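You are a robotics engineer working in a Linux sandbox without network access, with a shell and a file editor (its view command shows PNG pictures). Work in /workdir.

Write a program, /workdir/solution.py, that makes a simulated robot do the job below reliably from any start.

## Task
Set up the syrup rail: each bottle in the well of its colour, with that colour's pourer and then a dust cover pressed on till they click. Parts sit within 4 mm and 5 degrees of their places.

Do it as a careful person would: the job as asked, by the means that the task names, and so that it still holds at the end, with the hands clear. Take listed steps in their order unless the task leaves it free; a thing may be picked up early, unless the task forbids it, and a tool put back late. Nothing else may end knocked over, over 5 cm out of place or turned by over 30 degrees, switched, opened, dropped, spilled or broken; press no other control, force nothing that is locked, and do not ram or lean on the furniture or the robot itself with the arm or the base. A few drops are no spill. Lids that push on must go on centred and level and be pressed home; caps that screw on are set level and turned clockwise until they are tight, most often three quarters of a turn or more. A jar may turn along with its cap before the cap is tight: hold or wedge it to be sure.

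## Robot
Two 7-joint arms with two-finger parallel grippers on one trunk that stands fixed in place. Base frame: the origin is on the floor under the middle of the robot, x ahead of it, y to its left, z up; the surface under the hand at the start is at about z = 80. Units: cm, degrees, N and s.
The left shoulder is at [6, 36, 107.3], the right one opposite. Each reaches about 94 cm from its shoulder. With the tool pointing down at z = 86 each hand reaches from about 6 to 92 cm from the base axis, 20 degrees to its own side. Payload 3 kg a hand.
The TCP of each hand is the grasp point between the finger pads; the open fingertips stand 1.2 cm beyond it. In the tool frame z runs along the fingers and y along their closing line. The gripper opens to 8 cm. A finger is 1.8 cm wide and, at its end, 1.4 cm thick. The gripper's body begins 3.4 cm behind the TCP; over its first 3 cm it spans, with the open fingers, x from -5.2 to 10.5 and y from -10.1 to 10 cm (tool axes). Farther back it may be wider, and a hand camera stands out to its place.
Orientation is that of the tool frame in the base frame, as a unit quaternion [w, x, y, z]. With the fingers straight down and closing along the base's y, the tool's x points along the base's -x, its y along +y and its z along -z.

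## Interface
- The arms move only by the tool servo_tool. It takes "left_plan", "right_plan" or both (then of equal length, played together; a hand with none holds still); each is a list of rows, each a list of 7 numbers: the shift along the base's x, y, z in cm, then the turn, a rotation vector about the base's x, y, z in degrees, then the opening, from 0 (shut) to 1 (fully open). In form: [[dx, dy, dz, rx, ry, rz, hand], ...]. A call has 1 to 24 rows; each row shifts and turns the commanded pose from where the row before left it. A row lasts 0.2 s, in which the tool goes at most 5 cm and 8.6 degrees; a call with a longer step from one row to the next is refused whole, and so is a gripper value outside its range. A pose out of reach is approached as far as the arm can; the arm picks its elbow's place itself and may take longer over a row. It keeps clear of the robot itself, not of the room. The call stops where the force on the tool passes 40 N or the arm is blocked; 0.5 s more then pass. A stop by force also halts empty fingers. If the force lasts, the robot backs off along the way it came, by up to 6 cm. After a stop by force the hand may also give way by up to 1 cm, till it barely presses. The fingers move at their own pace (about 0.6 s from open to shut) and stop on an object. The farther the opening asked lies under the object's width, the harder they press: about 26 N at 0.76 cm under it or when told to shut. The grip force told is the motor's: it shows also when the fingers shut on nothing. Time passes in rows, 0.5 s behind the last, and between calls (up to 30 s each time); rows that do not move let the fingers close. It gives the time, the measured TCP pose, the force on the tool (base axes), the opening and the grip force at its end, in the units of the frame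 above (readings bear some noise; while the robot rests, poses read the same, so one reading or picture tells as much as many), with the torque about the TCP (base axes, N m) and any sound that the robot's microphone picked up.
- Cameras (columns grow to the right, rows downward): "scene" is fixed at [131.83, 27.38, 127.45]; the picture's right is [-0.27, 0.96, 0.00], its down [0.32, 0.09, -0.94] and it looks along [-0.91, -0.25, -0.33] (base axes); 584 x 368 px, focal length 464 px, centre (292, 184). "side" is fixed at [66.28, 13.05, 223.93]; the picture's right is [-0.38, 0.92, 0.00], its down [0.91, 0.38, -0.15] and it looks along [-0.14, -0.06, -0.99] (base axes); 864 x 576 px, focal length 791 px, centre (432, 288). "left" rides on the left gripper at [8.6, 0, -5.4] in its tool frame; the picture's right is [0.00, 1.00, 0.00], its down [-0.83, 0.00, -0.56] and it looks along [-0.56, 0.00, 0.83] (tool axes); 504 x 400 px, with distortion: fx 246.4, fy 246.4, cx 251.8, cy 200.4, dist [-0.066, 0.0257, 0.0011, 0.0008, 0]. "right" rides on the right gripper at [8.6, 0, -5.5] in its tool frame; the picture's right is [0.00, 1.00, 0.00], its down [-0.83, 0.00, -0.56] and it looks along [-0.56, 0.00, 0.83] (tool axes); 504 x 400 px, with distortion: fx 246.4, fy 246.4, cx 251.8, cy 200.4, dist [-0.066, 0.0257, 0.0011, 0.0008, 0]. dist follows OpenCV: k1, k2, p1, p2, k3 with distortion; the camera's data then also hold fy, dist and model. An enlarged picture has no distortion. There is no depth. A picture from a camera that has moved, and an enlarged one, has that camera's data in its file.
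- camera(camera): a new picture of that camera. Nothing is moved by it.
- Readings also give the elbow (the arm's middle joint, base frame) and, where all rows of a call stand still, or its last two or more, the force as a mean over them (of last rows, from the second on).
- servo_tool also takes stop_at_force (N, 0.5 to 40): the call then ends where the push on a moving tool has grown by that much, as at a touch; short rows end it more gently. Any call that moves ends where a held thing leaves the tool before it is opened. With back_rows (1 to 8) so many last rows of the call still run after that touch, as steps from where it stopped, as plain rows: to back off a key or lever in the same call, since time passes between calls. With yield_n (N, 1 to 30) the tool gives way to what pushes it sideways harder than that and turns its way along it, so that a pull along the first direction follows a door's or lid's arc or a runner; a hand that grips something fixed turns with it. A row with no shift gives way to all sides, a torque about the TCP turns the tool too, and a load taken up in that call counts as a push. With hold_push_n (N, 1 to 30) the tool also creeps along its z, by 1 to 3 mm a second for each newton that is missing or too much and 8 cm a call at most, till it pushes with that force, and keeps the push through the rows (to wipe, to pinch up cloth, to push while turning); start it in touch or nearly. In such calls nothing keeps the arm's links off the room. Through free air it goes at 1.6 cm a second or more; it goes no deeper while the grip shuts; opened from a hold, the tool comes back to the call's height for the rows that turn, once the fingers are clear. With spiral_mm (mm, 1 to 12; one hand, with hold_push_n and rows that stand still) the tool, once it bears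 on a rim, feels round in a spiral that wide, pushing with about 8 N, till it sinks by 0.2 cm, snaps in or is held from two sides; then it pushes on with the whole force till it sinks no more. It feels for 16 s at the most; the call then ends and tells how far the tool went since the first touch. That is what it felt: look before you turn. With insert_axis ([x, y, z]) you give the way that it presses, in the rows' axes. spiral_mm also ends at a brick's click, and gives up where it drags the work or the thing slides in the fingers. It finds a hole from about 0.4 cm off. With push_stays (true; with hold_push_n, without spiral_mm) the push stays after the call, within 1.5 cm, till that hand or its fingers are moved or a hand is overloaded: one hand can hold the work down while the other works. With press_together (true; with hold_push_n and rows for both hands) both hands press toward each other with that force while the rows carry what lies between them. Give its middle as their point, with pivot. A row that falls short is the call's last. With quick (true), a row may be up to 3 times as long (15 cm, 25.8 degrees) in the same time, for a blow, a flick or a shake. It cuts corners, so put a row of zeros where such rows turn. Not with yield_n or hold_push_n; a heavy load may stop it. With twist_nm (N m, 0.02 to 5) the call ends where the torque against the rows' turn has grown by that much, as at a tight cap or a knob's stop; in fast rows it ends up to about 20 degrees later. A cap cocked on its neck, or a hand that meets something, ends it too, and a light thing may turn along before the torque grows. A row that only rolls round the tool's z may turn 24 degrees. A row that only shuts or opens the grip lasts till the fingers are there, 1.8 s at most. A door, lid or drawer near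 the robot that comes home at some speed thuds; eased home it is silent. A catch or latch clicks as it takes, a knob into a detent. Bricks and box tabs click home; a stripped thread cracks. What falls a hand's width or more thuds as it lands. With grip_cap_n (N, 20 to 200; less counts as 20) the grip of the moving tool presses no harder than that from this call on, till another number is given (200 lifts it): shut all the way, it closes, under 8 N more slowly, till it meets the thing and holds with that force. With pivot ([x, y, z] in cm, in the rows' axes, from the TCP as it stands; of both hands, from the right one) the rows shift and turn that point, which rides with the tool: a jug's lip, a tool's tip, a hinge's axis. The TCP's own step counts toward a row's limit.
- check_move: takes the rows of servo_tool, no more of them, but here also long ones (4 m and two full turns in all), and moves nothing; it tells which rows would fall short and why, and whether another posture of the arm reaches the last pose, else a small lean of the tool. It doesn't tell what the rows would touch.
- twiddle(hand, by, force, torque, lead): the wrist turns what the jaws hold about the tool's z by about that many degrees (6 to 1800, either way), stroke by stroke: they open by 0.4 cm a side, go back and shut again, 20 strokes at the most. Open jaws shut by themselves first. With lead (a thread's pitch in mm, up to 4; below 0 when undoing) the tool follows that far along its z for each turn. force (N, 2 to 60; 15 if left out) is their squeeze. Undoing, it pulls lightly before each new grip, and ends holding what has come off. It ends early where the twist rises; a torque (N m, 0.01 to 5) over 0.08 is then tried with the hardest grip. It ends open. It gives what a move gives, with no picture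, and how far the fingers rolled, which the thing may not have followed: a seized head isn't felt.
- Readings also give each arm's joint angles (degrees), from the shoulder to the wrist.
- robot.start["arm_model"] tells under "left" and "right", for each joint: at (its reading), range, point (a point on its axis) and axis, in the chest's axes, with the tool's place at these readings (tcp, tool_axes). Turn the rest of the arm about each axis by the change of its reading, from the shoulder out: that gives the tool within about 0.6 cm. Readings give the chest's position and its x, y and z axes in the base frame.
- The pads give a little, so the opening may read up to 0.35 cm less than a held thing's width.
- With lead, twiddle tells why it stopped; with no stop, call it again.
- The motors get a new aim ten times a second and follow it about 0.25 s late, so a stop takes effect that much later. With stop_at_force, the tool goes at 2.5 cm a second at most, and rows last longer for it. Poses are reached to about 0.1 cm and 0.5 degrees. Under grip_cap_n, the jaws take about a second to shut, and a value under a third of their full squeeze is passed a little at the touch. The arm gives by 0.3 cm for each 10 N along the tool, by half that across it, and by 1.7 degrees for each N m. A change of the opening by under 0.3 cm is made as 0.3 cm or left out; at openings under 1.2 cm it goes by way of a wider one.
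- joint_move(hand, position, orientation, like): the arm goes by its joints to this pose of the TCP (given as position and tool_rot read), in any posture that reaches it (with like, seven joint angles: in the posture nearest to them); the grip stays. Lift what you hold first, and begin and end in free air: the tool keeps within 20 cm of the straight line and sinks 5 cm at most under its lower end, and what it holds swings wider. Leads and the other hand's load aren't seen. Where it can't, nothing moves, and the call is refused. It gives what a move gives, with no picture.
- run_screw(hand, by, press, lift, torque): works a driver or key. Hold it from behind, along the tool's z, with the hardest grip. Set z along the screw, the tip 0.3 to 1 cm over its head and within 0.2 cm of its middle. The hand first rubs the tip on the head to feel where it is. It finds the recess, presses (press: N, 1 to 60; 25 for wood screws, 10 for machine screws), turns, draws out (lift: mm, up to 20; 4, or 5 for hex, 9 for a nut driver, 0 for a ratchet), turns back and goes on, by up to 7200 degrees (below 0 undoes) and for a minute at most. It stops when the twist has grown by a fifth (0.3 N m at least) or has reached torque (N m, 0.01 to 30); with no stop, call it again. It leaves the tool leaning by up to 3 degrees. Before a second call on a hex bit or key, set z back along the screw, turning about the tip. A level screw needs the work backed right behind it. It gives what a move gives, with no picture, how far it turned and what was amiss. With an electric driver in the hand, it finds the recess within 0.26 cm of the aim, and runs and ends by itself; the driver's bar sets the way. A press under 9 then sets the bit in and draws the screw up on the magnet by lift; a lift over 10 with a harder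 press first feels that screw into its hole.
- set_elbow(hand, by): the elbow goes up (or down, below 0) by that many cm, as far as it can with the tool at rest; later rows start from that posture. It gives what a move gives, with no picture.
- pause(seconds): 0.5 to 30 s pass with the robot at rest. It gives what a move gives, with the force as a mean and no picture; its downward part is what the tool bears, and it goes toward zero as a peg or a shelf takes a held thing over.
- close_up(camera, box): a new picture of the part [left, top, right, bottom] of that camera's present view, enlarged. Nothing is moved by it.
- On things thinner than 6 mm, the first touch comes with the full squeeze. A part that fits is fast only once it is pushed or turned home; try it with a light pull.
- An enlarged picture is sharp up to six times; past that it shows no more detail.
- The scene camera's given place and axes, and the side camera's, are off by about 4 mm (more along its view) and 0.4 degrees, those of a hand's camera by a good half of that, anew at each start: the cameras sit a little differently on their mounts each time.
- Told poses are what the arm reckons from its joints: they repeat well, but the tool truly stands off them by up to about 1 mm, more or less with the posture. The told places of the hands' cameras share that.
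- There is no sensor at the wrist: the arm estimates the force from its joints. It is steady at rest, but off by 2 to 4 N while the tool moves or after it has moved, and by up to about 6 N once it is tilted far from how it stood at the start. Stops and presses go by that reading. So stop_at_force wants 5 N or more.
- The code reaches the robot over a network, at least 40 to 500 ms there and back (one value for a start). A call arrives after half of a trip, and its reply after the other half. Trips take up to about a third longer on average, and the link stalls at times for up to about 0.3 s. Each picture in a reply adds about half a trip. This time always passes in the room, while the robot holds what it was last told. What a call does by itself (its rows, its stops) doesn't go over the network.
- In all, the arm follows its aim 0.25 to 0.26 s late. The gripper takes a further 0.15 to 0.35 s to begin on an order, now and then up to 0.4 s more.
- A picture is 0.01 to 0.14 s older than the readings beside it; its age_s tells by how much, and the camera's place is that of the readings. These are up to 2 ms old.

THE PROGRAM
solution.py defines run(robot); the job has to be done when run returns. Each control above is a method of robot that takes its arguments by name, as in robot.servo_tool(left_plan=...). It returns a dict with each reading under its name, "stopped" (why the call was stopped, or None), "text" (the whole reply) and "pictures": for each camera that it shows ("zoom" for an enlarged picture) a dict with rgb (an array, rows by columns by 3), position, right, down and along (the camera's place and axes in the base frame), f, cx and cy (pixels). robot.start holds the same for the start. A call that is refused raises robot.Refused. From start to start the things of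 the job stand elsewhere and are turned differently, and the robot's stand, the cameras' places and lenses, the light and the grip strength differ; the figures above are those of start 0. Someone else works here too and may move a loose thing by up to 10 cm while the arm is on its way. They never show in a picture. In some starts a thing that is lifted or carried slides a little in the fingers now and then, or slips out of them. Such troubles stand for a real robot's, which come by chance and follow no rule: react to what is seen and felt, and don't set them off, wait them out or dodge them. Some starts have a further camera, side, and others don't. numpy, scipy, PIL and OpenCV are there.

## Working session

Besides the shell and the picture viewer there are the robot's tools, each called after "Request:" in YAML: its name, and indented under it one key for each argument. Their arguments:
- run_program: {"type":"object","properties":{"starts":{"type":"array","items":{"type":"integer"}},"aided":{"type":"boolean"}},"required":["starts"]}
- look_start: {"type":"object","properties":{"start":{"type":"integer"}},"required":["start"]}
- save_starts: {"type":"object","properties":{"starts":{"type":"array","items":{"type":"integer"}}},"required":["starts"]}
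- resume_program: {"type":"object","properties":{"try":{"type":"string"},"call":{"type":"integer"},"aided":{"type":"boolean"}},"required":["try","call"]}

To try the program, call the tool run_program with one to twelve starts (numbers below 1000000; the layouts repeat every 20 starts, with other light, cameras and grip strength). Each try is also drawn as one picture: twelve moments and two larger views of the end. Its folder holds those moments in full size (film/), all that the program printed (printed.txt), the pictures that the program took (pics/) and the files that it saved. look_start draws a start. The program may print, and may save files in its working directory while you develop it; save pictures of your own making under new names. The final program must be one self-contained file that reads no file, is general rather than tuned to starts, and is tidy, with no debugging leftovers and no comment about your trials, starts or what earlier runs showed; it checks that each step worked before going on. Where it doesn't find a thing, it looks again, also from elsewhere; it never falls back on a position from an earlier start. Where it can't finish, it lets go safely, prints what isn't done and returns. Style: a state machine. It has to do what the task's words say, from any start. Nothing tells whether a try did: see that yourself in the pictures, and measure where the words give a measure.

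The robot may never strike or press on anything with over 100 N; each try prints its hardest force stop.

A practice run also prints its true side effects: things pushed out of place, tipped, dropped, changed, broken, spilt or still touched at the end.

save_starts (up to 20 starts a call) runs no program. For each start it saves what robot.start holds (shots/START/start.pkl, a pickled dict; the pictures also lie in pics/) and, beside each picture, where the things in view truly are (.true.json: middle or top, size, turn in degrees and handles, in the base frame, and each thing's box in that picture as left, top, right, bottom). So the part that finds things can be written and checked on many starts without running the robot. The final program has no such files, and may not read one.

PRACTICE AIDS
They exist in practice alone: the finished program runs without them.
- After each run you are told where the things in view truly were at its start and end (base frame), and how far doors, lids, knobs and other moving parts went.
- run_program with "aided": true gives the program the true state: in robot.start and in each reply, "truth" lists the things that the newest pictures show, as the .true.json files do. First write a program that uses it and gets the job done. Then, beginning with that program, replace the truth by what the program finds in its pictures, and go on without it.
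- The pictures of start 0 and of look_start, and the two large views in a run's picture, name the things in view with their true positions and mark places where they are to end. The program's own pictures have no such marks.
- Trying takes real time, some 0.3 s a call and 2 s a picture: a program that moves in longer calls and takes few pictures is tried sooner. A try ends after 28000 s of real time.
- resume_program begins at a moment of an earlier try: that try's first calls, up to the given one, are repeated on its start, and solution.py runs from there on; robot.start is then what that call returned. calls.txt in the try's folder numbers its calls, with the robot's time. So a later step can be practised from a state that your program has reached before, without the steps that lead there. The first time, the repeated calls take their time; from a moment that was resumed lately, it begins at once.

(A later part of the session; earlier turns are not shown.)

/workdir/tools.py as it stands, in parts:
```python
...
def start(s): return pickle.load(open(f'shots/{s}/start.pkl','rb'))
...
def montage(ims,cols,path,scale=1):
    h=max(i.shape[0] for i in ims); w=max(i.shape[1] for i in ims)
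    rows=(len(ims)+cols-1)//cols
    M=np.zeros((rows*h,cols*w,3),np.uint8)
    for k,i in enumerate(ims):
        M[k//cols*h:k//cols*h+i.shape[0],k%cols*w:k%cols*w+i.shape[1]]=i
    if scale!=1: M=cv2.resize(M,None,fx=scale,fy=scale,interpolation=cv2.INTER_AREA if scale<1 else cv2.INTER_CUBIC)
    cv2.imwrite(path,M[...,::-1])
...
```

```bash
cd /workdir && for s in 8 9 14 18 19; do echo == $s $(head -1 runs/009_start$s/log.txt); grep -E "TEST|press|None" runs/009_start$s/log.txt | awk '{$1=$1};1' | sed -E 's/\[[-0-9.]+, [-0-9.]+, ([0-9.]+)\] F/z\1 F/; s/the force on .*//; s/the push.*//' | cut -c1-110; done
```

```text
== 8 dir 270
TEST bottle 0.3 56.6 z97.21 F [-0.4, 2.2, -1.2] gap 3.12 row 11 (left hand): 
TEST bottle 0.4 79.4 z96.89 F [1.8, 0.5, -1.3] gap 3.21 row 11 (left hand): 
TEST bottle 0.5 101.9 z96.96 F [0.8, 2.8, -0.9] gap 3.25 row 11 (left hand): 
TEST bottle 0.6 125.9 z100.58 F [-0.6, 1.3, 1.2] gap 3.18 row 5 (left hand): 
TEST bottle 0.0 130.8 z96.8 F [-1.0, 1.3, 0.1] gap 3.18 row 11 (left hand): 
TEST pourer 0.2 159.4 z101.6 F [-2.3, -1.7, 2.4] gap 0.79 row 16 (right hand): 
press 161.8 z101.45 F [-3.4, -2.4, 30.8] gap 0.79 snap
TEST pourer 0.3 187.2 z103.44 F [-1.8, -2.4, -0.4] gap 0.81 row 7 (right hand): 
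TEST pourer 0.0 192.8 z101.36 F [0.2, -0.1, 0.5] gap 0.81 row 16 (right hand): 
press 195.5 z101.26 F [0.8, -2.8, 2.9] gap 0.81 row 9 (right hand): 
TEST pourer 0.4 221.1 z103.53 F [-1.1, -0.4, -0.4] gap 0.82 row 7 (right hand): 
TEST pourer 0.0 226.9 z101.45 F [-1.8, -2.9, 3.5] gap 0.82 row 16 (right hand): 
press 229.4 z101.34 F [-0.6, -3.5, 1.1] gap 0.82 row 9 (right hand): 
TEST pourer 0.5 252.1 z103.64 F [0.0, -0.3, -0.2] gap 0.82 row 6 (right hand): 
TEST pourer 0.0 257.4 z101.57 F [3.1, -2.3, 1.9] gap 0.82 row 14 (right hand): 
press 259.4 z101.45 F [-2.1, -1.4, 0.5] gap 0.82 row 7 (right hand): 
TEST cover 0.2 288.2 z103.65 F [-1.2, 0.0, -2.2] gap 3.4 row 20 (right hand): 
TEST cover 0.3 315.9 z106.53 F [-1.3, -1.8, 1.3] gap 3.4 row 7 (right hand): 
TEST cover 0.0 322.1 z103.66 F [-2.3, -0.5, -0.9] gap 3.4 row 19 (right hand): 
TEST cover 0.4 350.2 z106.47 F [-0.5, -1.0, -0.5] gap 3.38 row 7 (right hand): 
TEST cover 0.0 356.3 z103.57 F [-0.4, -0.6, -2.1] gap 3.38 row 18 (right hand): 
TEST cover 0.5 381.5 z106.71 F [2.3, -0.3, -2.1] gap 3.36 row 6 (right hand): 
TEST cover 0.0 387.7 z103.91 F [-1.8, -4.1, 1.0] gap 3.36 row 18 (right hand): 
press 389.6 z103.83 F [2.2, -0.4, -2.9] gap 3.36 row 7 (right hand): 
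== 9 dir 90
TEST bottle 0.3 60.4 z96.9 F [-0.3, -2.2, -3.2] gap 3.17 row 11 (left hand): 
TEST bottle 0.4 85.2 z96.87 F [0.1, -1.3, -2.7] gap 3.2 row 11 (left hand): 
TEST bottle 0.5 109.4 z96.82 F [-0.1, -2.1, -1.4] gap 3.24 row 11 (left hand): 
TEST bottle 0.6 136.2 z96.94 F [0.0, -0.8, -1.2] gap 3.2 row 11 (left hand): 
TEST pourer 0.2 166.8 z101.38 F [0.1, 0.6, 0.7] gap 0.83 row 16 (right hand): 
press 169.1 z101.28 F [2.6, -2.9, 27.3] gap 0.83 snap
TEST pourer 0.3 195.1 z103.52 F [-1.7, -0.3, -2.1] gap 0.83 row 7 (right hand): 
TEST pourer 0.0 200.8 z101.46 F [0.2, 0.4, -1.4] gap 0.83 row 15 (right hand): 
press 203.4 z101.33 F [-0.2, -1.6, -1.4] gap 0.83 row 9 (right hand): 
TEST pourer 0.4 231.1 z103.47 F [-1.1, 0.7, -1.5] gap 0.83 row 7 (right hand): 
TEST pourer 0.0 236.8 z101.42 F [0.0, -0.5, -0.4] gap 0.83 row 15 (right hand): 
press 239.3 z101.28 F [-0.8, 1.2, -1.1] gap 0.83 row 9 (right hand): 
TEST pourer 0.5 263.4 z103.45 F [-1.8, 0.0, -0.3] gap 0.83 row 6 (right hand): 
TEST pourer 0.0 269.3 z101.37 F [-1.1, -0.6, 0.4] gap 0.83 row 15 (right hand): 
press 271.4 z101.27 F [0.4, 0.7, -2.0] gap 0.83 row 7 (right hand): 
TEST cover 0.2 301.4 z103.66 F [0.2, -1.6, -4.8] gap 3.42 row 20 (right hand): 
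TEST cover 0.3 330.8 z106.57 F [-1.7, 0.7, -1.0] gap 3.42 row 8 (right hand): 
TEST cover 0.0 337.5 z103.77 F [-1.0, 0.4, -1.6] gap 3.42 row 19 (right hand): 
press 340.0 z103.64 F [-2.9, -1.0, 0.7] gap 3.42 row 9 (right hand): 
TEST cover 0.4 369.4 z106.5 F [-2.7, 1.6, -1.2] gap 3.42 row 7 (right hand): 
TEST cover 0.0 376.1 z103.61 F [-0.1, 0.1, -3.4] gap 3.42 row 20 (right hand): 
TEST cover 0.5 406.0 z106.59 F [-0.1, -0.5, -1.0] gap 3.38 row 7 (right hand): 
TEST cover 0.0 412.6 z103.66 F [1.4, 1.0, -1.4] gap 3.38 row 19 (right hand): 
== 14 dir 180
TEST bottle 0.3 59.9 z96.85 F [-0.1, -0.4, -1.2] gap 3.25 row 11 (left hand): 
TEST bottle 0.4 84.9 z96.92 F [0.6, 0.7, -1.2] gap 3.13 row 11 (left hand): 
TEST bottle 0.5 108.2 z100.32 F [-0.4, -1.8, -1.1] gap 3.2 row 5 (left hand): 
TEST bottle 0.0 113.6 z96.9 F [-1.1, -0.1, -2.1] gap 3.18 row 11 (left hand): 
TEST bottle 0.6 139.3 z100.53 F [-0.5, -1.3, -1.6] gap 3.25 row 5 (left hand): 
TEST bottle 0.0 144.5 z96.78 F [-0.5, -0.8, -0.6] gap 3.25 row 11 (left hand): 
TEST pourer 0.2 174.8 z101.47 F [1.1, 1.6, 1.2] gap 0.82 row 16 (right hand): 
press 177.5 z101.33 F [3.2, 0.6, 2.0] gap 0.82 row 9 (right hand): 
TEST pourer 0.3 204.5 z101.47 F [1.5, -0.3, 3.6] gap 0.82 row 16 (right hand): 
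press 207.3 z101.39 F [2.4, 1.0, 2.8] gap 0.82 row 9 (right hand): 
TEST pourer 0.4 232.9 z103.57 F [1.5, -0.2, 0.6] gap 0.82 row 7 (right hand): 
TEST pourer 0.0 238.8 z101.51 F [0.8, -0.7, 3.5] gap 0.82 row 15 (right hand): 
press 241.3 z101.38 F [1.3, -0.5, 2.3] gap 0.82 row 9 (right hand): 
TEST pourer 0.5 268.4 z103.61 F [0.5, -1.3, 2.6] gap 0.82 row 6 (right hand): 
TEST pourer 0.0 274.1 z101.53 F [1.2, -1.9, 2.9] gap 0.82 row 15 (right hand): 
press 276.3 z101.42 F [1.9, -1.7, 2.5] gap 0.82 row 8 (right hand): 
TEST cover 0.2 303.8 z106.62 F [1.5, 0.1, 2.1] gap 3.4 row 8 (right hand): 
TEST cover 0.0 310.6 z103.89 F [1.8, -0.3, 3.2] gap 3.38 row 20 (right hand): 
press 313.0 z103.73 F [1.1, 0.2, 31.3] gap 3.38 snap
TEST cover 0.3 344.6 z106.47 F [0.5, 0.0, 0.6] gap 3.38 row 8 (right hand): 
TEST cover 0.0 351.2 z103.75 F [0.9, -1.4, 3.0] gap 3.38 row 20 (right hand): 
press 353.9 z103.58 F [1.3, 0.7, 4.0] gap 3.37 row 9 (right hand): 
TEST cover 0.4 382.9 z106.56 F [2.0, -0.9, 2.3] gap 3.38 row 8 (right hand): 
TEST cover 0.0 389.6 z103.66 F [1.3, -0.2, 0.8] gap 3.38 row 20 (right hand): 
TEST cover 0.5 417.2 z106.51 F [2.3, -0.6, 1.0] gap 3.37 row 8 (right hand): 
TEST cover 0.0 423.8 z103.68 F [1.7, 0.9, 2.1] gap 3.37 row 19 (right hand): 
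== 18 dir 180
TEST bottle 0.3 73.1 z96.9 F [2.3, 1.0, -3.6] gap 3.16 row 11 (left hand): 
TEST bottle 0.4 104.2 z96.96 F [-0.3, 0.7, -2.9] gap 3.26 row 11 (left hand): 
TEST bottle 0.5 134.3 z96.91 F [-0.2, -0.9, -2.9] gap 3.26 row 11 (left hand): 
TEST bottle 0.6 166.2 z100.55 F [-0.5, 0.2, -1.3] gap 3.13 row 5 (left hand): 
TEST bottle 0.0 172.4 z96.78 F [1.8, 1.7, -2.9] gap 3.13 row 11 (left hand): 
TEST pourer 0.2 210.1 z101.4 F [0.1, -1.2, 2.0] gap 0.82 row 15 (right hand): 
press 213.0 z101.13 F [0.1, 0.0, 0.5] gap 0.82 row 8 (right hand): 
TEST pourer 0.3 244.8 z101.3 F [0.4, -0.7, 0.0] gap 0.82 row 16 (right hand): 
TEST pourer 0.4 276.9 z103.3 F [-1.6, -0.6, -0.9] gap 0.82 row 7 (right hand): 
TEST pourer 0.0 283.7 z101.23 F [0.8, -1.0, 2.7] gap 0.82 row 16 (right hand): 
press 286.7 z101.12 F [-0.4, -2.5, 3.8] gap 0.82 row 9 (right hand): 
TEST pourer 0.5 316.6 z103.53 F [0.1, -1.0, 1.3] gap 0.82 row 7 (right hand): 
TEST pourer 0.0 323.4 z101.47 F [0.0, -1.6, 0.9] gap 0.82 row 16 (right hand): 
press 326.5 z101.31 F [-0.4, -0.9, 1.8] gap 0.82 row 9 (right hand): 
TEST cover 0.2 362.2 z103.63 F [1.2, -0.4, -1.4] gap 3.4 row 21 (right hand): 
TEST cover 0.3 399.2 z103.69 F [1.3, 0.2, -1.9] gap 3.4 row 20 (right hand): 
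TEST cover 0.4 434.4 z106.66 F [-0.5, -1.1, 1.6] gap 3.43 row 7 (right hand): 
TEST cover 0.0 441.9 z103.85 F [-0.1, -1.7, 2.0] gap 3.43 row 19 (right hand): 
press 444.6 z103.71 F [-0.6, -0.9, 0.6] gap 3.43 row 9 (right hand): 
TEST cover 0.5 481.2 z106.43 F [-0.5, -0.9, -0.1] gap 3.43 row 7 (right hand): 
TEST cover 0.0 488.7 z103.55 F [0.3, 0.3, 0.2] gap 3.43 row 19 (right hand): 
== 19 dir 180
TEST bottle 0.3 63.1 z96.9 F [-0.9, -0.1, -1.6] gap 3.12 row 11 (left hand): 
TEST bottle 0.4 89.8 z96.97 F [0.8, -0.8, -1.1] gap 3.23 row 11 (left hand): 
TEST bottle 0.5 116.0 z96.88 F [0.3, -1.3, -1.0] gap 3.28 row 11 (left hand): 
TEST bottle 0.6 144.9 z96.88 F [0.4, -1.0, -1.3] gap 3.17 row 11 (left hand): 
TEST pourer 0.2 176.8 z101.41 F [2.0, -1.0, -3.0] gap 0.81 row 16 (right hand): 
TEST pourer 0.3 202.7 z103.57 F [-0.2, -1.0, -1.2] gap 0.81 row 7 (right hand): 
TEST pourer 0.0 208.9 z101.5 F [-1.0, -1.8, -0.9] gap 0.81 row 16 (right hand): 
press 211.4 z101.37 F [0.2, -1.7, -1.1] gap 0.81 row 8 (right hand): 
TEST pourer 0.4 239.0 z103.58 F [-0.3, -1.1, -1.1] gap 0.81 row 7 (right hand): 
TEST pourer 0.0 245.0 z101.47 F [-1.5, -0.1, 0.1] gap 0.81 row 15 (right hand): 
press 247.7 z101.36 F [-1.6, -0.5, -1.1] gap 0.81 row 9 (right hand): 
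TEST pourer 0.5 272.7 z103.45 F [-0.7, -2.2, 0.8] gap 0.81 row 7 (right hand): 
TEST pourer 0.0 278.6 z101.4 F [-0.8, -1.7, -0.5] gap 0.81 row 15 (right hand): 
press 281.1 z101.25 F [-0.9, -2.3, 2.6] gap 0.81 row 9 (right hand): 
TEST cover 0.2 312.4 z103.77 F [0.7, -1.2, -4.0] gap 3.41 row 19 (right hand): 
TEST cover 0.3 342.0 z106.44 F [2.3, -1.3, -2.9] gap 3.41 row 8 (right hand): 
TEST cover 0.0 349.0 z103.83 F [1.5, -2.4, -0.7] gap 3.41 row 20 (right hand): 
press 351.9 z103.68 F [1.9, -3.0, -0.9] gap 3.41 row 9 (right hand): 
TEST cover 0.4 382.1 z106.76 F [0.8, -0.8, -0.6] gap 3.41 row 8 (right hand): 
TEST cover 0.0 388.7 z103.98 F [0.0, -3.4, -0.6] gap 3.41 row 18 (right hand): 
press 391.5 z103.87 F [-0.1, -4.5, -0.3] gap 3.41 row 10 (right hand): 
TEST cover 0.5 422.6 z106.54 F [-0.4, -2.6, -2.1] gap 3.41 row 8 (right hand): 
TEST cover 0.0 429.6 z103.76 F [0.7, -1.5, 0.2] gap 3.41 row 20 (right hand): 
press 432.0 z103.61 F [-1.1, 0.2, 29.1] gap 3.41 snap
```

```bash
cd /workdir && for s in 15 10 16; do echo == $s; cut -c1-200 runs/009_start$s/log.txt | grep -v "^grip" | sed -E 's/ +/ /g' | ( [ $s = 15 ] && head -24 || tail -7 ); done
```

```text
== 15
dir 90
 held ([63.2, -6.5, 94.3], -118.0, 0, 85.5) [ 63.17601851 -6.43561536 101.68 ]
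TEST bottle 0.3 69.4 [72.02, -4.41, 96.99] F [-2.0, 1.1, -4.0] gap 3.27 row 11 (left hand): the force on the tool changed by as muc 
 held ([60.1, 16.4, 92.5], -88.0, 12, 83.3) [ 58.21732468 16.89320492 101.68 ]
TEST bottle 0.4 97.8 [67.1, 19.12, 98.16] F [-1.5, 1.6, -4.0] gap 2.41 row 9 (left hand): the force on the tool changed by as much 
TEST bottle 0.0 103.4 [66.97, 18.81, 98.09] F [-1.2, 2.2, -4.2] gap 2.43 row 10 (left hand): the force on the tool changed by as muc 
 held ([59.2, 9.6, 94.4], -130.0, 7, 85.4) [ 59.87022262 9.1169315 101.68 ]
TEST bottle 0.5 132.1 [68.82, 11.49, 100.65] F [-0.8, 1.1, -2.9] gap 3.14 row 5 (left hand): the force on the tool changed by as much 
TEST bottle 0.0 136.4 [68.61, 10.97, 100.55] F [-2.5, 0.3, -4.5] gap 3.14 row 5 (left hand): the force on the tool changed by as much 
 held ([60.9, 1.6, 94.5], -113.0, 7, 85.5) [ 61.52312056 1.34065807 101.68 ]
TEST bottle 0.6 167.2 [70.56, 3.78, 100.59] F [-1.5, 0.0, -1.9] gap 3.27 row 5 (left hand): the force on the tool changed by as much 
TEST bottle 0.0 171.6 [70.22, 3.15, 100.48] F [-0.3, 0.6, -4.3] gap 3.27 row 5 (left hand): the force on the tool changed by as much 
 held ([63.5, 15.9, 105.1], -53.0, 0, 101.1) [ 63.38 15.87 106.32] ([60.3, 23.9, 82.5], -73.0, 90, 79.0)
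None 203.4 [53.14, -18.85, 112.05] F [-0.5, 0.4, 0.1] gap 4.83 thud 
 held ([63.9, 16.5, 109.0], -55.0, 1, 104.9) [ 63.88 16.36 112.06] ([62.1, 10.7, 84.0], -58.0, 0, 80.0)
TEST cover 0.2 233.1 [62.02, 10.73, 102.0] F [1.1, -0.2, 1.7] gap 3.4 
press 234.1 [62.03, 10.73, 102.02] F [1.2, -0.2, 1.6] gap 3.4 
None 235.9 [62.03, 10.73, 102.01] F [1.2, -0.1, 1.8] gap 4.81 thud 
 held ([65.5, 8.9, 109.1], -57.0, 1, 105.0) [ 65.36 8.87 112.1 ] ([48.6, -18.7, 85.3], -91.0, 0, 81.3)
None 261.8 [48.04, -22.04, 118.07] F [-1.0, 0.4, 1.1] gap 8.0 thud 
== 10
None 263.7 [52.52, -18.19, 105.99] F [0.0, -1.4, -1.7] gap 0.81 ['row 3 (row 3: joint 5, 6 at its end (1 is at the shoulder); short by 3.0 cm and 5.0 degrees)']
 held ([52.7, -18.1, 104.8], -81.0, 1, 100.8) [ 52.52 -18.19 105.99] ([57.7, -7.4, 89.5], -126.0, 0, 80.8)
None 265.8 [52.86, -18.22, 106.7] F [-0.5, -1.8, -1.3] gap 4.83 thud ['row 1 (row 1: joint 5, 6 at its end (1 is at the shoulder); short by 2.9 cm and 5.0 degrees)']
None 267.5 [56.76, -18.13, 93.06] F [0.6, -0.8, -1.7] gap 4.83 thud 
None 271.2 [60.54, -18.18, 90.12] F [-0.2, -3.7, 1.2] gap 4.83 row 4 (right hand): the force on the tool changed by as muc 
None 277.4 [60.52, -18.3, 104.72] F [0.3, -1.3, -2.7] gap 3.18 ['row 5 (row 5: joint 5, 6 at its end (1 is at the shoulder); short by 2.4 cm and 1.0 degrees)']
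None 278.3 [60.22, -16.5, 105.31] F [0.0, -1.8, -2.0] gap 3.18 ['row 1 (row 1: joint 5, 6 at its end (1 is at the shoulder); short by 0.9 cm and 1.0 degrees)']
== 16
TEST cover 0.2 361.3 [57.15, 17.88, 103.69] F [-3.2, -1.4, 1.4] gap 3.4 row 20 (right hand): the force on the tool changed by as mu 
press 364.2 [57.18, 17.95, 103.56] F [-1.3, -1.1, 0.7] gap 3.4 row 9 (right hand): the force on the tool changed by as muc snap 
 held ([56.8, 8.4, 109.1], -53.0, 0, 105.1) [ 56.58 8.31 112.13] ([59.8, 10.7, 100.1], -53.0, 0, 96.1)
TEST cover 0.3 401.4 [59.7, 10.48, 103.88] F [-1.7, -1.7, 1.5] gap 3.4 row 19 (right hand): the force on the tool changed by as mu 
press 404.3 [59.87, 10.44, 103.76] F [-2.2, -0.6, 2.8] gap 3.4 row 9 (right hand): the force on the tool changed by as muc snap 
None 425.0 [60.26, -34.23, 106.8] F [-2.0, -2.5, -1.9] gap 3.4 ['row 6 (row 6: joint 5, 6 at its end (1 is at the shoulder); short by 2.8 cm and 0.0 degrees)']
None 426.4 [60.02, -29.3, 107.61] F [-1.3, -3.0, -0.8] gap 3.4 ['row 2 (row 2: joint 5, 6 at its end (1 is at the shoulder); short by 1.0 cm and 1.0 degrees)']
```

```bash
cd /workdir
for s in 0 3 7; do echo == $s; grep -E "^\[" runs/008_start$s/printed.txt; done; python - <<'EOF'
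from tools import *
st=start(0); m=st['arm_model']['right']
import pprint; pprint.pprint(m,width=200,compact=True)
pprint.pprint(st['arm_model']['left'],width=200,compact=True)
print([k for k in st])
EOF
```

```text
== 0
[27.3, -26.0, -11.6, 140.3, -14.4, 46.7, -155.7]
[21.6, -28.0, -12.3, 142.0, -12.4, 46.1, -163.1]
[138.4, -15.2, -135.5, 159.1, 9.5, -19.4, -204.5]
[74.4, 34.2, -38.5, 90.1, 29.4, 34.2, -191.9]
[11.1, 11.9, 0.9, 136.8, -147.1, -1.4, -35.1]
[76.9, 24.4, -41.9, 104.8, 27.2, 28.5, -193.3]
[132.5, -16.2, -144.2, 156.0, -16.3, -16.6, -192.3]
[86.3, 18.0, -54.3, 116.5, 26.7, 24.2, -194.3]
[58.2, 22.3, -59.1, 154.8, -52.9, -29.3, -132.2]
[132.7, -15.0, -104.6, 124.9, -35.3, 24.2, -152.1]
== 3
[20.8, -25.4, -5.5, 140.2, -10.6, 46.4, -158.4]
[22.0, -27.8, -12.6, 141.8, -13.0, 46.6, -162.8]
[-115.7, -16.2, 114.6, 166.1, -29.6, -26.8, -145.7]
[42.8, 32.4, -3.7, 84.0, -0.6, 33.9, -175.3]
[12.2, 6.8, 0.6, 146.6, -115.4, 7.1, -53.4]
[40.1, 19.9, -3.3, 104.1, -1.6, 26.0, -174.4]
[-14.9, 7.5, 8.3, 167.7, -5.7, -25.0, -181.3]
[50.7, 9.3, -17.0, 119.6, 2.5, 21.5, -177.7]
[-5.2, 6.2, 10.0, 146.4, -132.3, 4.2, -44.0]
[53.2, -1.5, -23.5, 132.9, -6.4, 18.6, -171.8]
== 7
[22.7, -25.6, -7.4, 140.3, -11.5, 46.2, -157.8]
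[21.6, -28.1, -12.3, 142.0, -12.7, 46.4, -162.7]
[-45.5, 9.0, 41.8, 147.2, -123.9, 7.5, -57.2]
[36.1, 27.8, 13.0, 92.1, -15.2, 31.5, -165.1]
[0.7, 9.7, 13.2, 143.9, -102.3, 11.8, -61.4]
[29.3, 18.9, 14.2, 105.8, -14.0, 26.5, -165.9]
[-43.8, 12.6, 50.2, 164.0, 33.8, -26.2, -205.8]
[34.9, 10.6, 2.7, 117.2, -5.8, 22.4, -171.3]
[-17.6, 8.5, 22.9, 145.9, -113.9, 9.0, -57.9]
[33.7, 4.3, -2.1, 125.9, -3.7, 19.5, -173.9]
{'at': [-0.61, -22.34, 4.1, 131.66, 1.68, 70.64, 2.59],
 'axis': [[0.0, 0.0, 1.0], [0.0106, 0.9999, 0.0], [-0.3801, 0.004, 0.925], [-0.0556, 0.9981, -0.0272], [0.9424, 0.0434, -0.3316], [-0.0458, 0.999, 0.0006], [-0.0001, 0.0006, -1.0]],
 'point': [[6.0, -36.0, 0.0], [6.0, -36.0, 0.0], [-6.01, -35.87, 29.23], [1.61, -35.36, 32.36], [40.52, -33.33, 27.4], [40.52, -33.33, 27.4], [49.31, -32.92, 16.7]],
 'range': [[-164.0, 164.0], [-99.0, 99.0], [-164.0, 164.0], [6.0, 174.0], [-164.0, 164.0], [-33.0, 179.0], [-209.0, 119.0]],
 'slides': [False, False, False, False, False, False, False],
 'tcp': [49.31, -32.92, 6.7],
 'tool_axes': [[-1.0, -0.0006, 0.0001], [-0.0006, 1.0, 0.0006], [-0.0001, 0.0006, -1.0]]}
{'at': [14.55, -13.77, 7.03, 125.62, 1.79, 68.05, 20.71],
 'axis': [[0.0, 0.0, -1.0], [0.2513, 0.9679, 0.0], [0.2305, -0.0598, -0.9712], [0.3645, 0.9307, 0.0292], [-0.8676, 0.3281, 0.3736], [0.3538, 0.9353, 0.0002], [-0.0003, -0.0001, 1.0]],
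 'point': [[6.0, 36.0, 0.0], [6.0, 36.0, 0.0], [-1.28, 37.89, 30.69], [6.16, 34.91, 32.64], [42.27, 20.98, 25.95], [42.27, 20.98, 25.95], [50.5, 17.87, 15.25]],
 'range': [[-164.0, 164.0], [-99.0, 99.0], [-164.0, 164.0], [6.0, 174.0], [-164.0, 164.0], [-33.0, 179.0], [-209.0, 119.0]],
 'slides': [False, False, False, False, False, False, False],
 'tcp': [50.51, 17.87, 5.25],
 'tool_axes': [[-1.0, 0.0002, -0.0003], [0.0002, 1.0, 0.0001], [0.0003, 0.0001, -1.0]]}
['stopped', 'text', 't', 'left_position', 'left_tool_rot', 'left_ft_force', 'left_wrist_torque', 'left_finger_gap', 'left_gripper_force', 'left_joint angles', 'left_elbow', 'right_position', 'right_tool_rot', 'right_ft_force', 'right_wrist_torque', 'right_finger_gap', 'right_gripper_force', 'right_joint angles', 'right_elbow', 'chest position', 'chest axes', 'pictures', 'arm_model']
```

```bash
cd /workdir && cat >> tools.py <<'EOF'
def load(run):
    out=[]
    with open(f'runs/{run}/data.pkl','rb') as f:
        while True:
            try: d=pickle.load(f)
            except EOFError: break
            d['p']['rgb']=cv2.imdecode(d['p'].pop('png'),1); out.append(d)
    return out
EOF
grep -n "^grip" runs/009_start15/log.txt | head -4; python - <<'EOF'
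from tools import *
D=load('009_start15')
ims=[d['p']['rgb'] for d in D if d['tag'] in('bottle gripped','bottle held')][:6]
montage(ims,3,'v/a.png',.8)
ims=[]
for s in (8,9,14,18,19,16):
    D=load(f'009_start{s}')
    for tag in('bottle','pourer','mouth','cover','collar'):
        L=[d for d in D if d['tag']==tag and d['key']=='zoom']
        ims.append(L[s%len(L)]['p']['rgb'][:,54:450])
montage(ims,5,'v/b.png',.6)
EOF
```

```text
2:grip 53.6 [49.56, 34.11, 96.98] F [-0.3, 1.1, -1.6] gap 3.27   
5:grip 83.3 [58.54, 33.43, 96.93] F [-1.3, 0.2, 1.1] gap 3.15   
9:grip 118.1 [50.31, 43.07, 96.95] F [-1.5, 0.5, 0.0] gap 3.15   
13:grip 151.0 [59.28, 42.41, 96.88] F [-1.1, 0.9, 0.3] gap 3.25   
```

View /workdir/v/a.png

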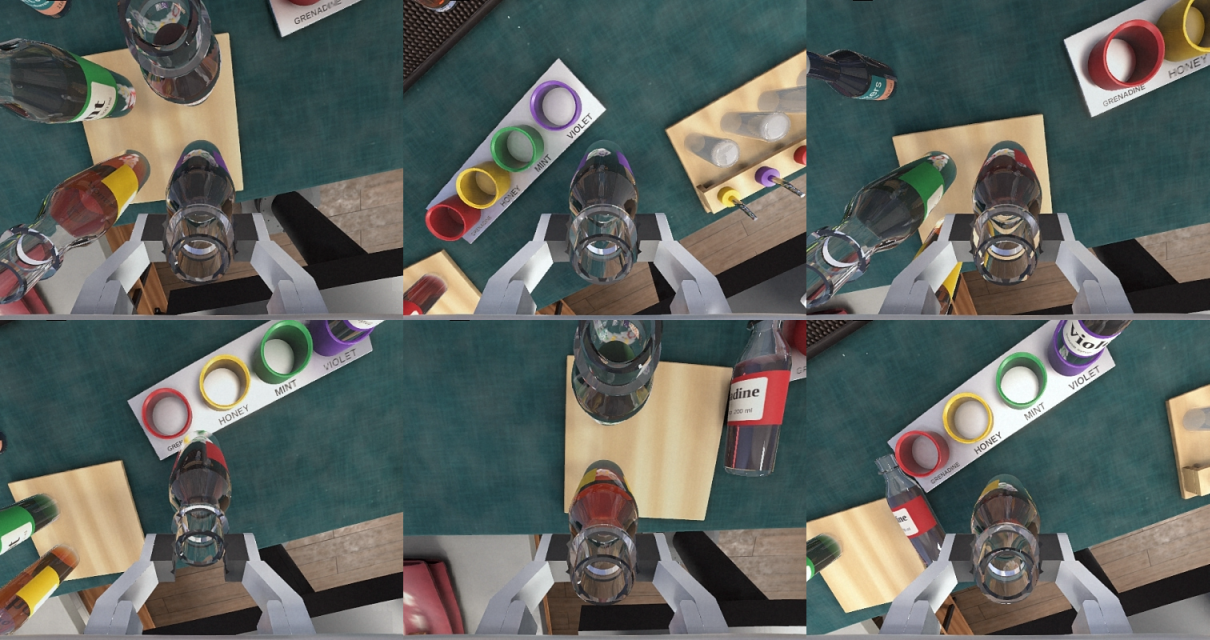

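View /workdir/v/b.png

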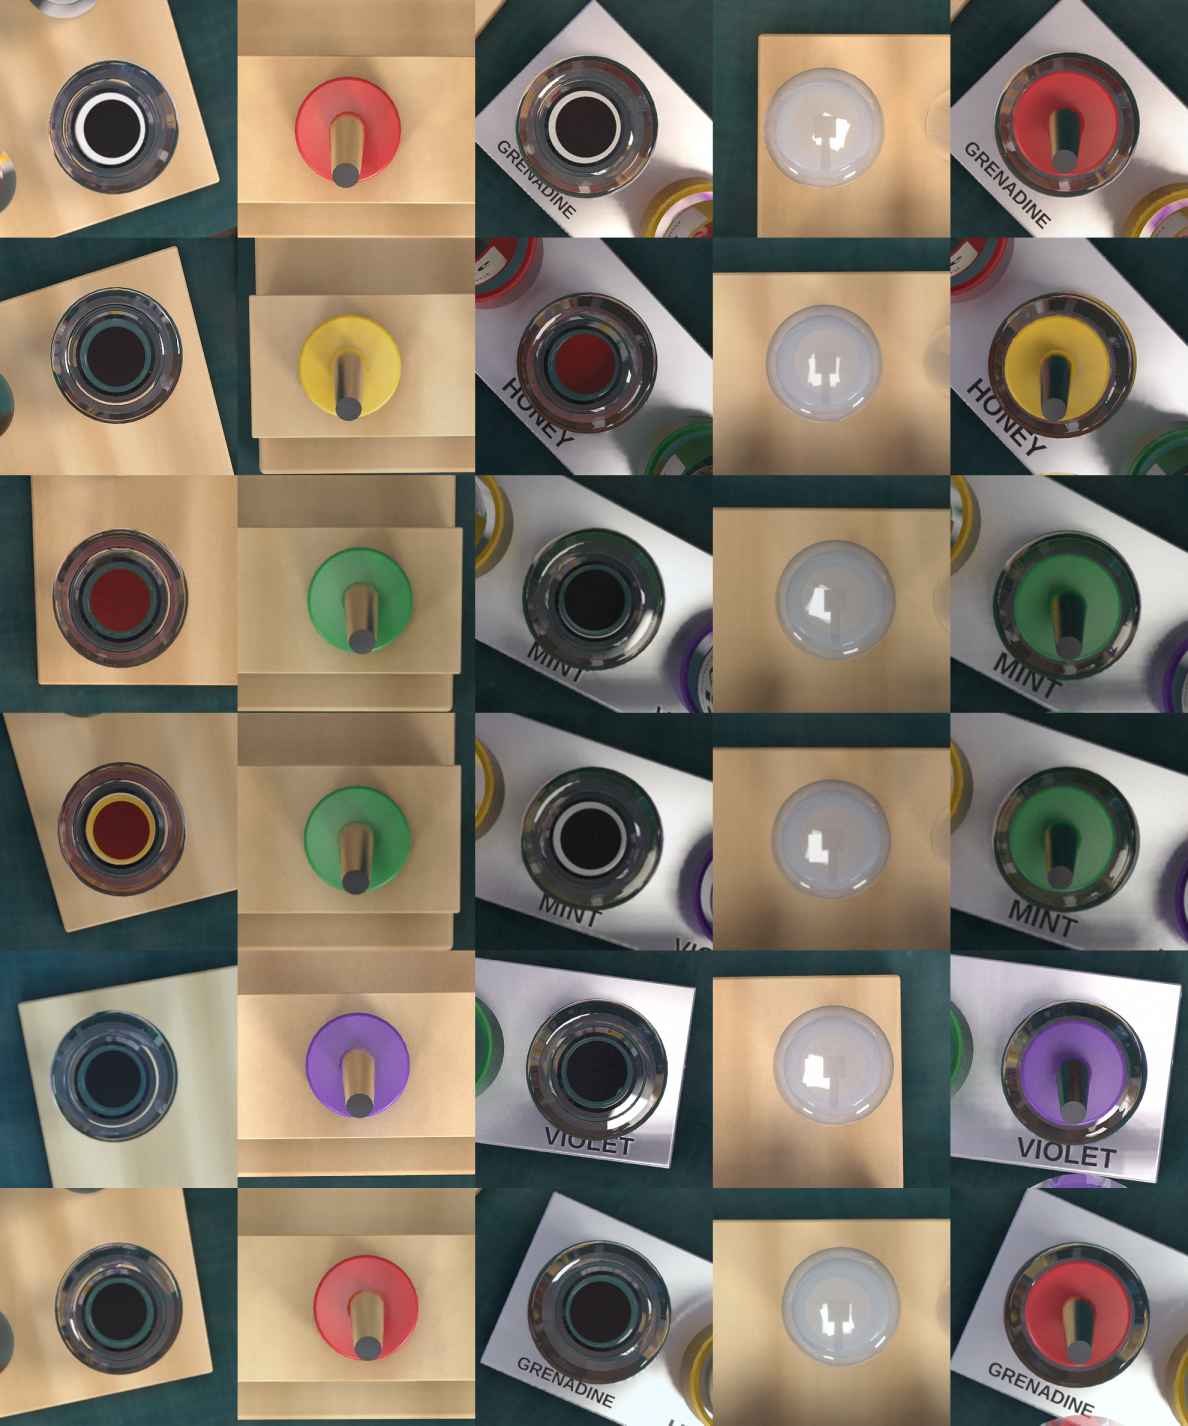

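```bash
mkdir -p /workdir/src && cd /workdir && cat > src/00_head.py <<'EOF'
"""Sets up the syrup rail: bottles into their wells, then pourers, then dust covers.

Units are cm, degrees and N in the robot's base frame.  A hand pose is the vector
(x, y, z, yaw, lean_x, lean_y): the fingers point down with the camera towards the
azimuth `yaw`, and are then leaned by the given angles towards +x and +y.
"""
import itertools
from dataclasses import dataclass, field

import cv2
import numpy as np
from scipy import ndimage, optimize
from scipy.sparse.csgraph import dijkstra
from scipy.spatial.transform import Rotation

UP = np.array([0.0, 0.0, 1.0])
TABLE = 80.0


class Trouble(Exception):
    """A step did not go as planned."""


class Dropped(Trouble):
    """The held part left the fingers."""


# ---------------------------------------------------------------- geometry

def unit(v):
    v = np.asarray(v, float)
    return v / np.maximum(np.linalg.norm(v, axis=-1, keepdims=True), 1e-9)


def heading(degrees):
    a = np.radians(degrees)
    return np.stack([np.cos(a), np.sin(a), np.zeros_like(a)], -1)


def azimuth(v):
    v = np.asarray(v, float)
    return np.degrees(np.arctan2(v[..., 1], v[..., 0]))


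def wrap(degrees):
    return (degrees + 180.0) % 360.0 - 180.0


def apart(a, b):
    """Distance between points as seen from above."""
    return np.linalg.norm(np.asarray(a)[..., :2] - np.asarray(b)[..., :2], axis=-1)


def at_height(point, z):
    return np.array([point[0], point[1], z], float)


def leaning(lean):
    lean = np.asarray(lean, float)
    return Rotation.from_rotvec(np.stack([lean[..., 1], -lean[..., 0], 0 * lean[..., 0]], -1), degrees=True)


def attitude(pose):
    """The tool's rotation in a hand pose (or in an array of them)."""
    pose = np.asarray(pose, float)
    yaw = Rotation.from_rotvec(pose[..., 3:4] * UP, degrees=True)
    return leaning(pose[..., 4:6]) * yaw * Rotation.from_rotvec([np.pi, 0, 0])


def pose_of(position, rotation, yaw_near):
    """The hand pose with this position and rotation whose yaw is nearest to `yaw_near`."""
    fingers = rotation.apply(UP)
    lean = unit(fingers[:2]) * np.degrees(np.arccos(np.clip(-fingers[2], -1, 1)))
    yaw = azimuth((leaning(lean).inv() * rotation).apply([1, 0, 0]))
    return np.array([*position, yaw_near + wrap(yaw - yaw_near), *lean])


def pitched(position, yaw, pitch):
    """The hand pose whose fingers lean by `pitch` towards the camera's side."""
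    return np.array([*position, yaw, *(pitch * heading(yaw)[:2])])


def shifted(pose, shift):
    return pose + np.array([*shift, 0, 0, 0])


def placing(pose, tool_point, point):
    """`pose`, shifted so that a point given in the tool's frame comes to `point`."""
    return shifted(pose, point - pose[:3] - attitude(pose).apply(tool_point))


EOF
cat > dev_rec.py <<'EOF'
import pickle as _pk
class Recorder:
    """dev only: logs calls, keeps pictures with truth"""
    def __init__(s,robot):
        s._r=robot; s.start=robot.start; s.Refused=robot.Refused; s.tag=''; s.n=0; s.truth=robot.start.get('truth'); s.t=0
        s.L=open('log.txt','w'); s.D=open('data.pkl','wb')
    def log(s,*a):
        print('%6.1f #%d'%(s.t,s.n),*[np.round(x,2).tolist() if isinstance(x,(np.ndarray,float)) else x for x in a],file=s.L,flush=True)
    def __getattr__(s,name):
        f=getattr(s._r,name)
        def call(**k):
            s.n+=1; rep=f(**k); s.t=rep.get('t',s.t)
            if rep.get('pictures'):
                s.truth=rep.get('truth',s.truth)
                for key,p in rep['pictures'].items():
                    p=dict(p); p['png']=cv2.imencode('.jpg',p.pop('rgb'),[cv2.IMWRITE_JPEG_QUALITY,98,cv2.IMWRITE_JPEG_SAMPLING_FACTOR,cv2.IMWRITE_JPEG_SAMPLING_FACTOR_444])[1]
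                    h=k.get('camera')
                    _pk.dump(dict(tag=s.tag,n=s.n,h=h,key=key,p=p,truth=rep.get('truth'),pos=rep.get(h+'_position'),rot=rep.get(h+'_tool_rot'),gap=rep.get(h+'_finger_gap')),s.D); s.D.flush()
            sh=[v for k_,v in rep.items() if 'reach' in k_]
            if sh or rep.get('heard') or (rep.get('stopped') and 'changed by' not in rep['stopped']): s.log('   !',(rep.get('stopped') or '')[:90],rep.get('heard',''),str(sh or '')[:120])
            for h in('left','right'):
                if h+'_plan' in k: print(h,rep[h+'_position'],rep[h+'_tool_rot'],rep[h+'_joint angles'],sep=';',file=s.__dict__.setdefault('J',open('joints.txt','a')),flush=True)
            return rep
        return call
EOF
cat > src/40_arm.py <<'EOF'
# ---------------------------------------------------------------- the arms

class Arm:
    """One arm: its readings, its moves and a model of its posture."""

    UPPER, FORE, FORE_BEND, WRIST_BACK, WRIST_ASIDE = 32.66, 39.28, np.radians(12.1), 20.7, 8.8

    def __init__(self, robot, name):
        self.robot, self.name = robot, name
        self.side = 1 if name == "left" else -1
        start = robot.start
        self.shoulder = np.array(start["chest position"]) + start["arm_model"][name]["point"][0]
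        self.roll_range = start["arm_model"][name]["range"][6]
        self.pose = np.array([0, 0, 0, 180.0 * self.side, 0, 0])
        self.read(start)
        self.opening = self.gap

    def read(self, reply):
        w, x, y, z = reply[self.name + "_tool_rot"]
        self.rotation = Rotation.from_quat([x, y, z, w])
        self.pose = pose_of(reply[self.name + "_position"], self.rotation, self.pose[3])
        self.gap = reply[self.name + "_finger_gap"]
        self.joints = reply[self.name + "_joint angles"]
        self.clicked = any(word in str(reply.get("heard")) for word in ("snap", "click"))

    def bearing(self, point):
        """The azimuth of a point as seen from the shoulder."""
        return azimuth(np.asarray(point)[..., :2] - self.shoulder[:2])

    def point(self, tool_point):
        return self.pose[:3] + self.rotation.apply(tool_point)

    def posture(self, poses):
        """Wrist, elbow, stretch and the three wrist angles for an array of poses, with the elbow up."""
        fingers = attitude(poses).apply(UP)
        flange = poses[:, :3] - self.WRIST_BACK * fingers - self.shoulder
        forearm = unit(unit(flange * [1, 1, 0]) - 0.3 * UP)
        for _ in range(8):
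            aside = unit(forearm - fingers * np.sum(forearm * fingers, 1, keepdims=True))
            wrist = flange - self.WRIST_ASIDE * aside
            stretch = np.linalg.norm(wrist, axis=1)
            corner = np.arccos(np.clip((self.FORE ** 2 + stretch ** 2 - self.UPPER ** 2) / (2 * self.FORE * stretch), -1, 1))
            slope = (np.arcsin(wrist[:, 2] / stretch) - corner)[:, None]
            outward = unit(wrist * [1, 1, 0])
            forearm = outward * np.cos(slope - self.FORE_BEND) + UP * np.sin(slope - self.FORE_BEND)
        elbow = wrist - self.FORE * (outward * np.cos(slope) + UP * np.sin(slope))
        twist = np.degrees(np.arccos(np.clip(np.sum(unit(np.cross(forearm, fingers)) * np.cross(UP, outward), 1), -1, 1)))
        bend = np.degrees(np.arccos(np.clip(np.sum(forearm * fingers, 1), -1, 1)))
        neutral = azimuth(outward) + wrap(azimuth(leaning(poses[:, 4:]).inv().apply(aside)) - azimuth(outward))
        roll = self.side * (poses[:, 3] - neutral) - 180
        return wrist + self.shoulder, elbow + self.shoulder, stretch, twist, bend, roll

    def rows(self, pose, goal, speed):
        count = int(max(1, np.ceil(np.linalg.norm(goal[:3] - pose[:3]) / (0.2 * speed)),
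                        np.ceil((abs(goal[3] - pose[3]) + np.linalg.norm(goal[4:] - pose[4:])) / 8)))
        poses = np.linspace(pose, goal, count + 1)
        turns = attitude(poses)
        turns = (turns[1:] * turns[:-1].inv()).as_rotvec(degrees=True)
        return np.column_stack([np.diff(poses[:, :3], axis=0), turns, np.full(count, self.opening / 8)]).tolist()

    def move(self, *goals, speed=20.0, force=None, rest=0):
        """Goes through the poses at `speed` (cm/s).  Returns whether a touch of `force` ended the move."""
        rows, poses = [], [self.pose, *goals]
        for pose, goal in zip(poses, goals):
            rows += self.rows(pose, goal, speed)
        rows += [[0, 0, 0, 0, 0, 0, self.opening / 8]] * rest
        for first in range(0, len(rows), 20):
            self.pose[3] += sum(row[5] for row in rows[first:first + 20]) / 2
            if self.servo(rows[first:first + 20], **({"stop_at_force": force} if force else {})):
                if force:
                    return True
                raise Trouble("the %s hand met something" % self.name)
        return False

    def servo(self, rows, **options):
        reply = self.robot.servo_tool(**{self.name + "_plan": rows}, **options)
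        self.read(reply)
        if "left the tool" in (reply["stopped"] or ""):
            raise Dropped("the part slipped out of the %s hand" % self.name)
        if any("out of reach" in key for key in reply):
            raise Trouble("the %s arm fell short" % self.name)
        return bool(reply["stopped"])

    def set_opening(self, opening):
        self.opening = min(opening, 8.0)
        self.move(rest=3)


EOF
cat > e7.py <<'EOF'
def th(r,name): return [t for t in r.truth if name in t['name']]
def near(r,name,p):
    L=th(r,name); return min(L,key=lambda t:apart(t['centre'],p)) if L else None
def st_(t): return None if t is None else (t['centre'],t['yaw'],t['tilt'],t['foot_top_z'][0])
from numpy.random import default_rng
def proj(p,X):
    d=np.asarray(X,float)-p['position']; z=d@np.asarray(p['along']); x=d@np.asarray(p['right'])/z; y=d@np.asarray(p['down'])/z
    k1,k2,p1,p2,k3=p['dist']; q=x*x+y*y; g=1+k1*q+k2*q*q
    return np.array([p['cx']+p['f']*x*g,p['cy']+p['fy']*y*g]),z
def shot(r,a,tag,X=None,rad=None):
    r.tag=tag; p=r.camera(camera=a.name)['pictures'][a.name]
    if rad:
        c,z=proj(p,X); q=rad*p['f']/z
        if 0<c[0]<504 and 0<c[1]<400: r.close_up(camera=a.name,box=[int(max(0,c[0]-q)),int(max(0,c[1]-q)),int(min(504,c[0]+q)),int(min(400,c[1]+q))])
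def run(robot):
    r=Recorder(robot); L=Arm(r,'left'); Rr=Arm(r,'right'); T0=list(r.truth)
    get=lambda n:[t for t in T0 if n in t['name']]
    for a in(L,Rr): a.move(pitched([45,30*a.side,114],180*a.side,0)); a.move(pitched([48,30*a.side,114],0,0))
    a=L; B=np.array(get('violet')[0]['centre'])
    a.opening=5; a.move(pitched([B[0],B[1],102],-5,0))
    for z in(99.2,98.6,98.2,97.8,96.9,96.0,95.7,95.4):
        a.move(pitched([B[0],B[1],z],-5,0),speed=3,force=8); a.set_opening(0); r.log('bottle z',a.pose[2],'gap',a.gap)
        if z==95.4: break
        a.set_opening(4.5)
    a.move(shifted(a.pose,[0,0,3]),speed=4,rest=3); shot(r,a,'held'); r.log('lifted',a.pose,a.gap,st_(near(r,'violet',B)))
    a.move(shifted(a.pose,[0,0,-3.5]),speed=3,force=8); r.log('down',a.pose,a.gap); a.set_opening(5); a.move(shifted(a.pose,[0,0,10]))
    r.tag='side'
    def side(X,rad):
        p=robot.start['pictures']['scene']; p=dict(p,dist=[0]*5,fy=p['f']); c,z=proj(p,X); q=rad*p['f']/z
        r.close_up(camera='scene',box=[int(max(0,c[0]-q)),int(max(0,c[1]-q)),int(min(584,c[0]+q)),int(min(368,c[1]+q))])
    a.move(pitched([45,45,115],0,10))
    a=Rr
    for name,dy,z in(('yellow',0,86.5),('purple',-90,86.5),('red',-90,87.3),('green',-45,86.5)):
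        t=get(name+' pourer')[0]; P=np.array(t['centre']); yaw=t['yaw']+90+dy
        a.opening=3; a.move(pitched([P[0],P[1],104],yaw,0)); a.move(pitched([P[0],P[1],92],yaw,0),rest=1)
        if name=='purple': shot(r,a,'profile',[P[0],P[1]+6,86],5)
        a.move(pitched([P[0],P[1],z],yaw,0),speed=3,force=8,rest=1); a.set_opening(0); r.log(name,dy,a.pose,'gap',a.gap,P)
        a.move(shifted(a.pose,[0,0,4]),speed=4,rest=2); shot(r,a,'held'); r.log('  lifted',a.pose,a.gap,st_(near(r,name+' pourer',P)))
        if name=='yellow':
            a.move(pitched([P[0],P[1],100],yaw,0)); a.move(pitched([56,5,100],yaw-90,0),rest=2)
            L.move(pitched([45,30,116],0,0)); L.move(pitched([56,22,110],90,0),rest=1); shot(r,L,'profile',[56,5,99],5.5); r.log('profile pose',a.pose,st_(near(r,'yellow pourer',P)))
            L.move(pitched([45,45,115],0,10)); a.move(pitched([P[0],P[1],100],yaw,0)); a.move(pitched([P[0],P[1],z+4],yaw,0),rest=1)
        a.move(shifted(a.pose,[0,0,-4.2]),speed=3,force=8); r.log('  down',a.pose[2]); a.set_opening(3); a.move(shifted(a.pose,[0,0,14]))
    a.move(pitched([45,-45,115],0,10))
    L.move(pitched([B[0],B[1]-20,112],-90+180,0)); L.move(pitched([B[0],B[1]-20,97],90,-10),rest=1)
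    L.move(pitched([B[0],B[1]-20,112],90,0)); L.move(pitched([B[0],B[1]-12,104],270,0),rest=1); shot(r,L,'profile',[B[0],B[1],94],6)
EOF
cat src/00_head.py src/40_arm.py dev_rec.py e7.py > solution.py; python -c "import solution"
```

```text
(no output)
```

Request:
run_program:
  starts: [0]
  aided: true

```text
start 0: the program crashed; ended at 0 s after 1 calls; force stops 0; side effects: none; picture: runs/010_start0/film.png
truly, at the start (base frame, cm): syrup rail middle [62.5, 4.8, 82.3], turned -94.0 degrees; grenadine syrup bottle middle [59.6, 32.9, 89.6], turned -78.0 degrees; honey syrup bottle middle [49.9, 41.1, 89.6], turned -98.0 degrees; mint syrup bottle middle [58.9, 41.8, 89.6], turned -81.0 degrees; violet syrup bottle middle [50.6, 32.2, 89.6], turned -90.0 degrees; red pourer middle [52.5, -33.2, 85.3], turned -76.0 degrees; clear dust cover middle [57.8, -19.5, 84.9], turned -76.0 degrees; yellow pourer middle [49.6, -21.5, 85.3], turned -76.0 degrees; clear dust cover middle [59.3, -25.3, 84.9], turned -76.0 degrees; green pourer middle [53.9, -39.0, 85.3], turned -76.0 degrees; clear dust cover middle [60.7, -31.1, 84.9], turned -76.0 degrees; purple pourer middle [51.0, -27.3, 85.3], turned -76.0 degrees; clear dust cover middle [62.2, -36.9, 84.9], turned -76.0 degrees; pourer board middle [56.1, -29.2, 81.7], turned -76.0 degrees; syrup bottle board middle [54.7, 37.0, 80.4], turned -86.0 degrees; shot glass middle [73.0, -38.0, 83.0], turned -90.0 degrees
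truly, at the end (base frame, cm): syrup rail middle [62.5, 4.8, 82.3], turned -94.0 degrees; grenadine syrup bottle middle [59.6, 32.9, 89.6], turned -78.0 degrees; honey syrup bottle middle [49.9, 41.1, 89.6], turned -98.0 degrees; mint syrup bottle middle [58.9, 41.8, 89.6], turned -81.0 degrees; violet syrup bottle middle [50.6, 32.2, 89.6], turned -90.0 degrees; red pourer middle [52.5, -33.2, 85.3], turned -76.0 degrees; clear dust cover middle [57.8, -19.5, 84.9], turned -76.0 degrees; yellow pourer middle [49.6, -21.5, 85.3], turned -76.0 degrees; clear dust cover middle [59.3, -25.3, 84.9], turned -76.0 degrees; green pourer middle [53.9, -39.0, 85.3], turned -76.0 degrees; clear dust cover middle [60.7, -31.1, 84.9], turned -76.0 degrees; purple pourer middle [51.0, -27.3, 85.3], turned -76.0 degrees; clear dust cover middle [62.2, -36.9, 84.9], turned -76.0 degrees; pourer board middle [56.1, -29.2, 81.7], turned -76.0 degrees; syrup bottle board middle [54.7, 37.0, 80.4], turned -86.0 degrees; shot glass middle [73.0, -38.0, 83.0], turned -90.0 degrees
Traceback (most recent call last):
  File "solution.py", line 221, in run
    for a in(L,Rr): a.move(pitched([45,30*a.side,114],180*a.side,0)); a.move(pitched([48,30*a.side,114],0,0))
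                    ~~~~~~^^^^^^^^^^^^^^^^^^^^^^^^^^^^^^^^^^^^^^^^^^
  File "solution.py", line 160, in move
    if self.servo(rows[first:first + 20], **({"stop_at_force": force} if force else {})):
       ~~~~~~~~~~^^^^^^^^^^^^^^^^^^^^^^^^^^^^^^^^^^^^^^^^^^^^^^^^^^^^^^^^^^^^^^^^^^^^^^^
  File "solution.py", line 167, in servo
    reply = self.robot.servo_tool(**{self.name + "_plan": rows}, **options)
  File "solution.py", line 191, in call
    s.n+=1; rep=f(**k); s.t=rep.get('t',s.t)
                ~^^^^^
Refused: 1.00125 is not a number from 0 to 1
```

```bash
cd /workdir && python - <<'EOF'
s=open('src/40_arm.py').read()
s=s.replace("        self.opening = self.gap\n","        self.opening = min(self.gap, 8.0)\n").replace("            self.pose[3] += sum(row[5] for row in rows[first:first + 20]) / 2\n","")
open('src/40_arm.py','w').write(s)
EOF
cat src/00_head.py src/40_arm.py dev_rec.py e7.py > solution.py; python -c "import solution"
```

```text
(no output)
```

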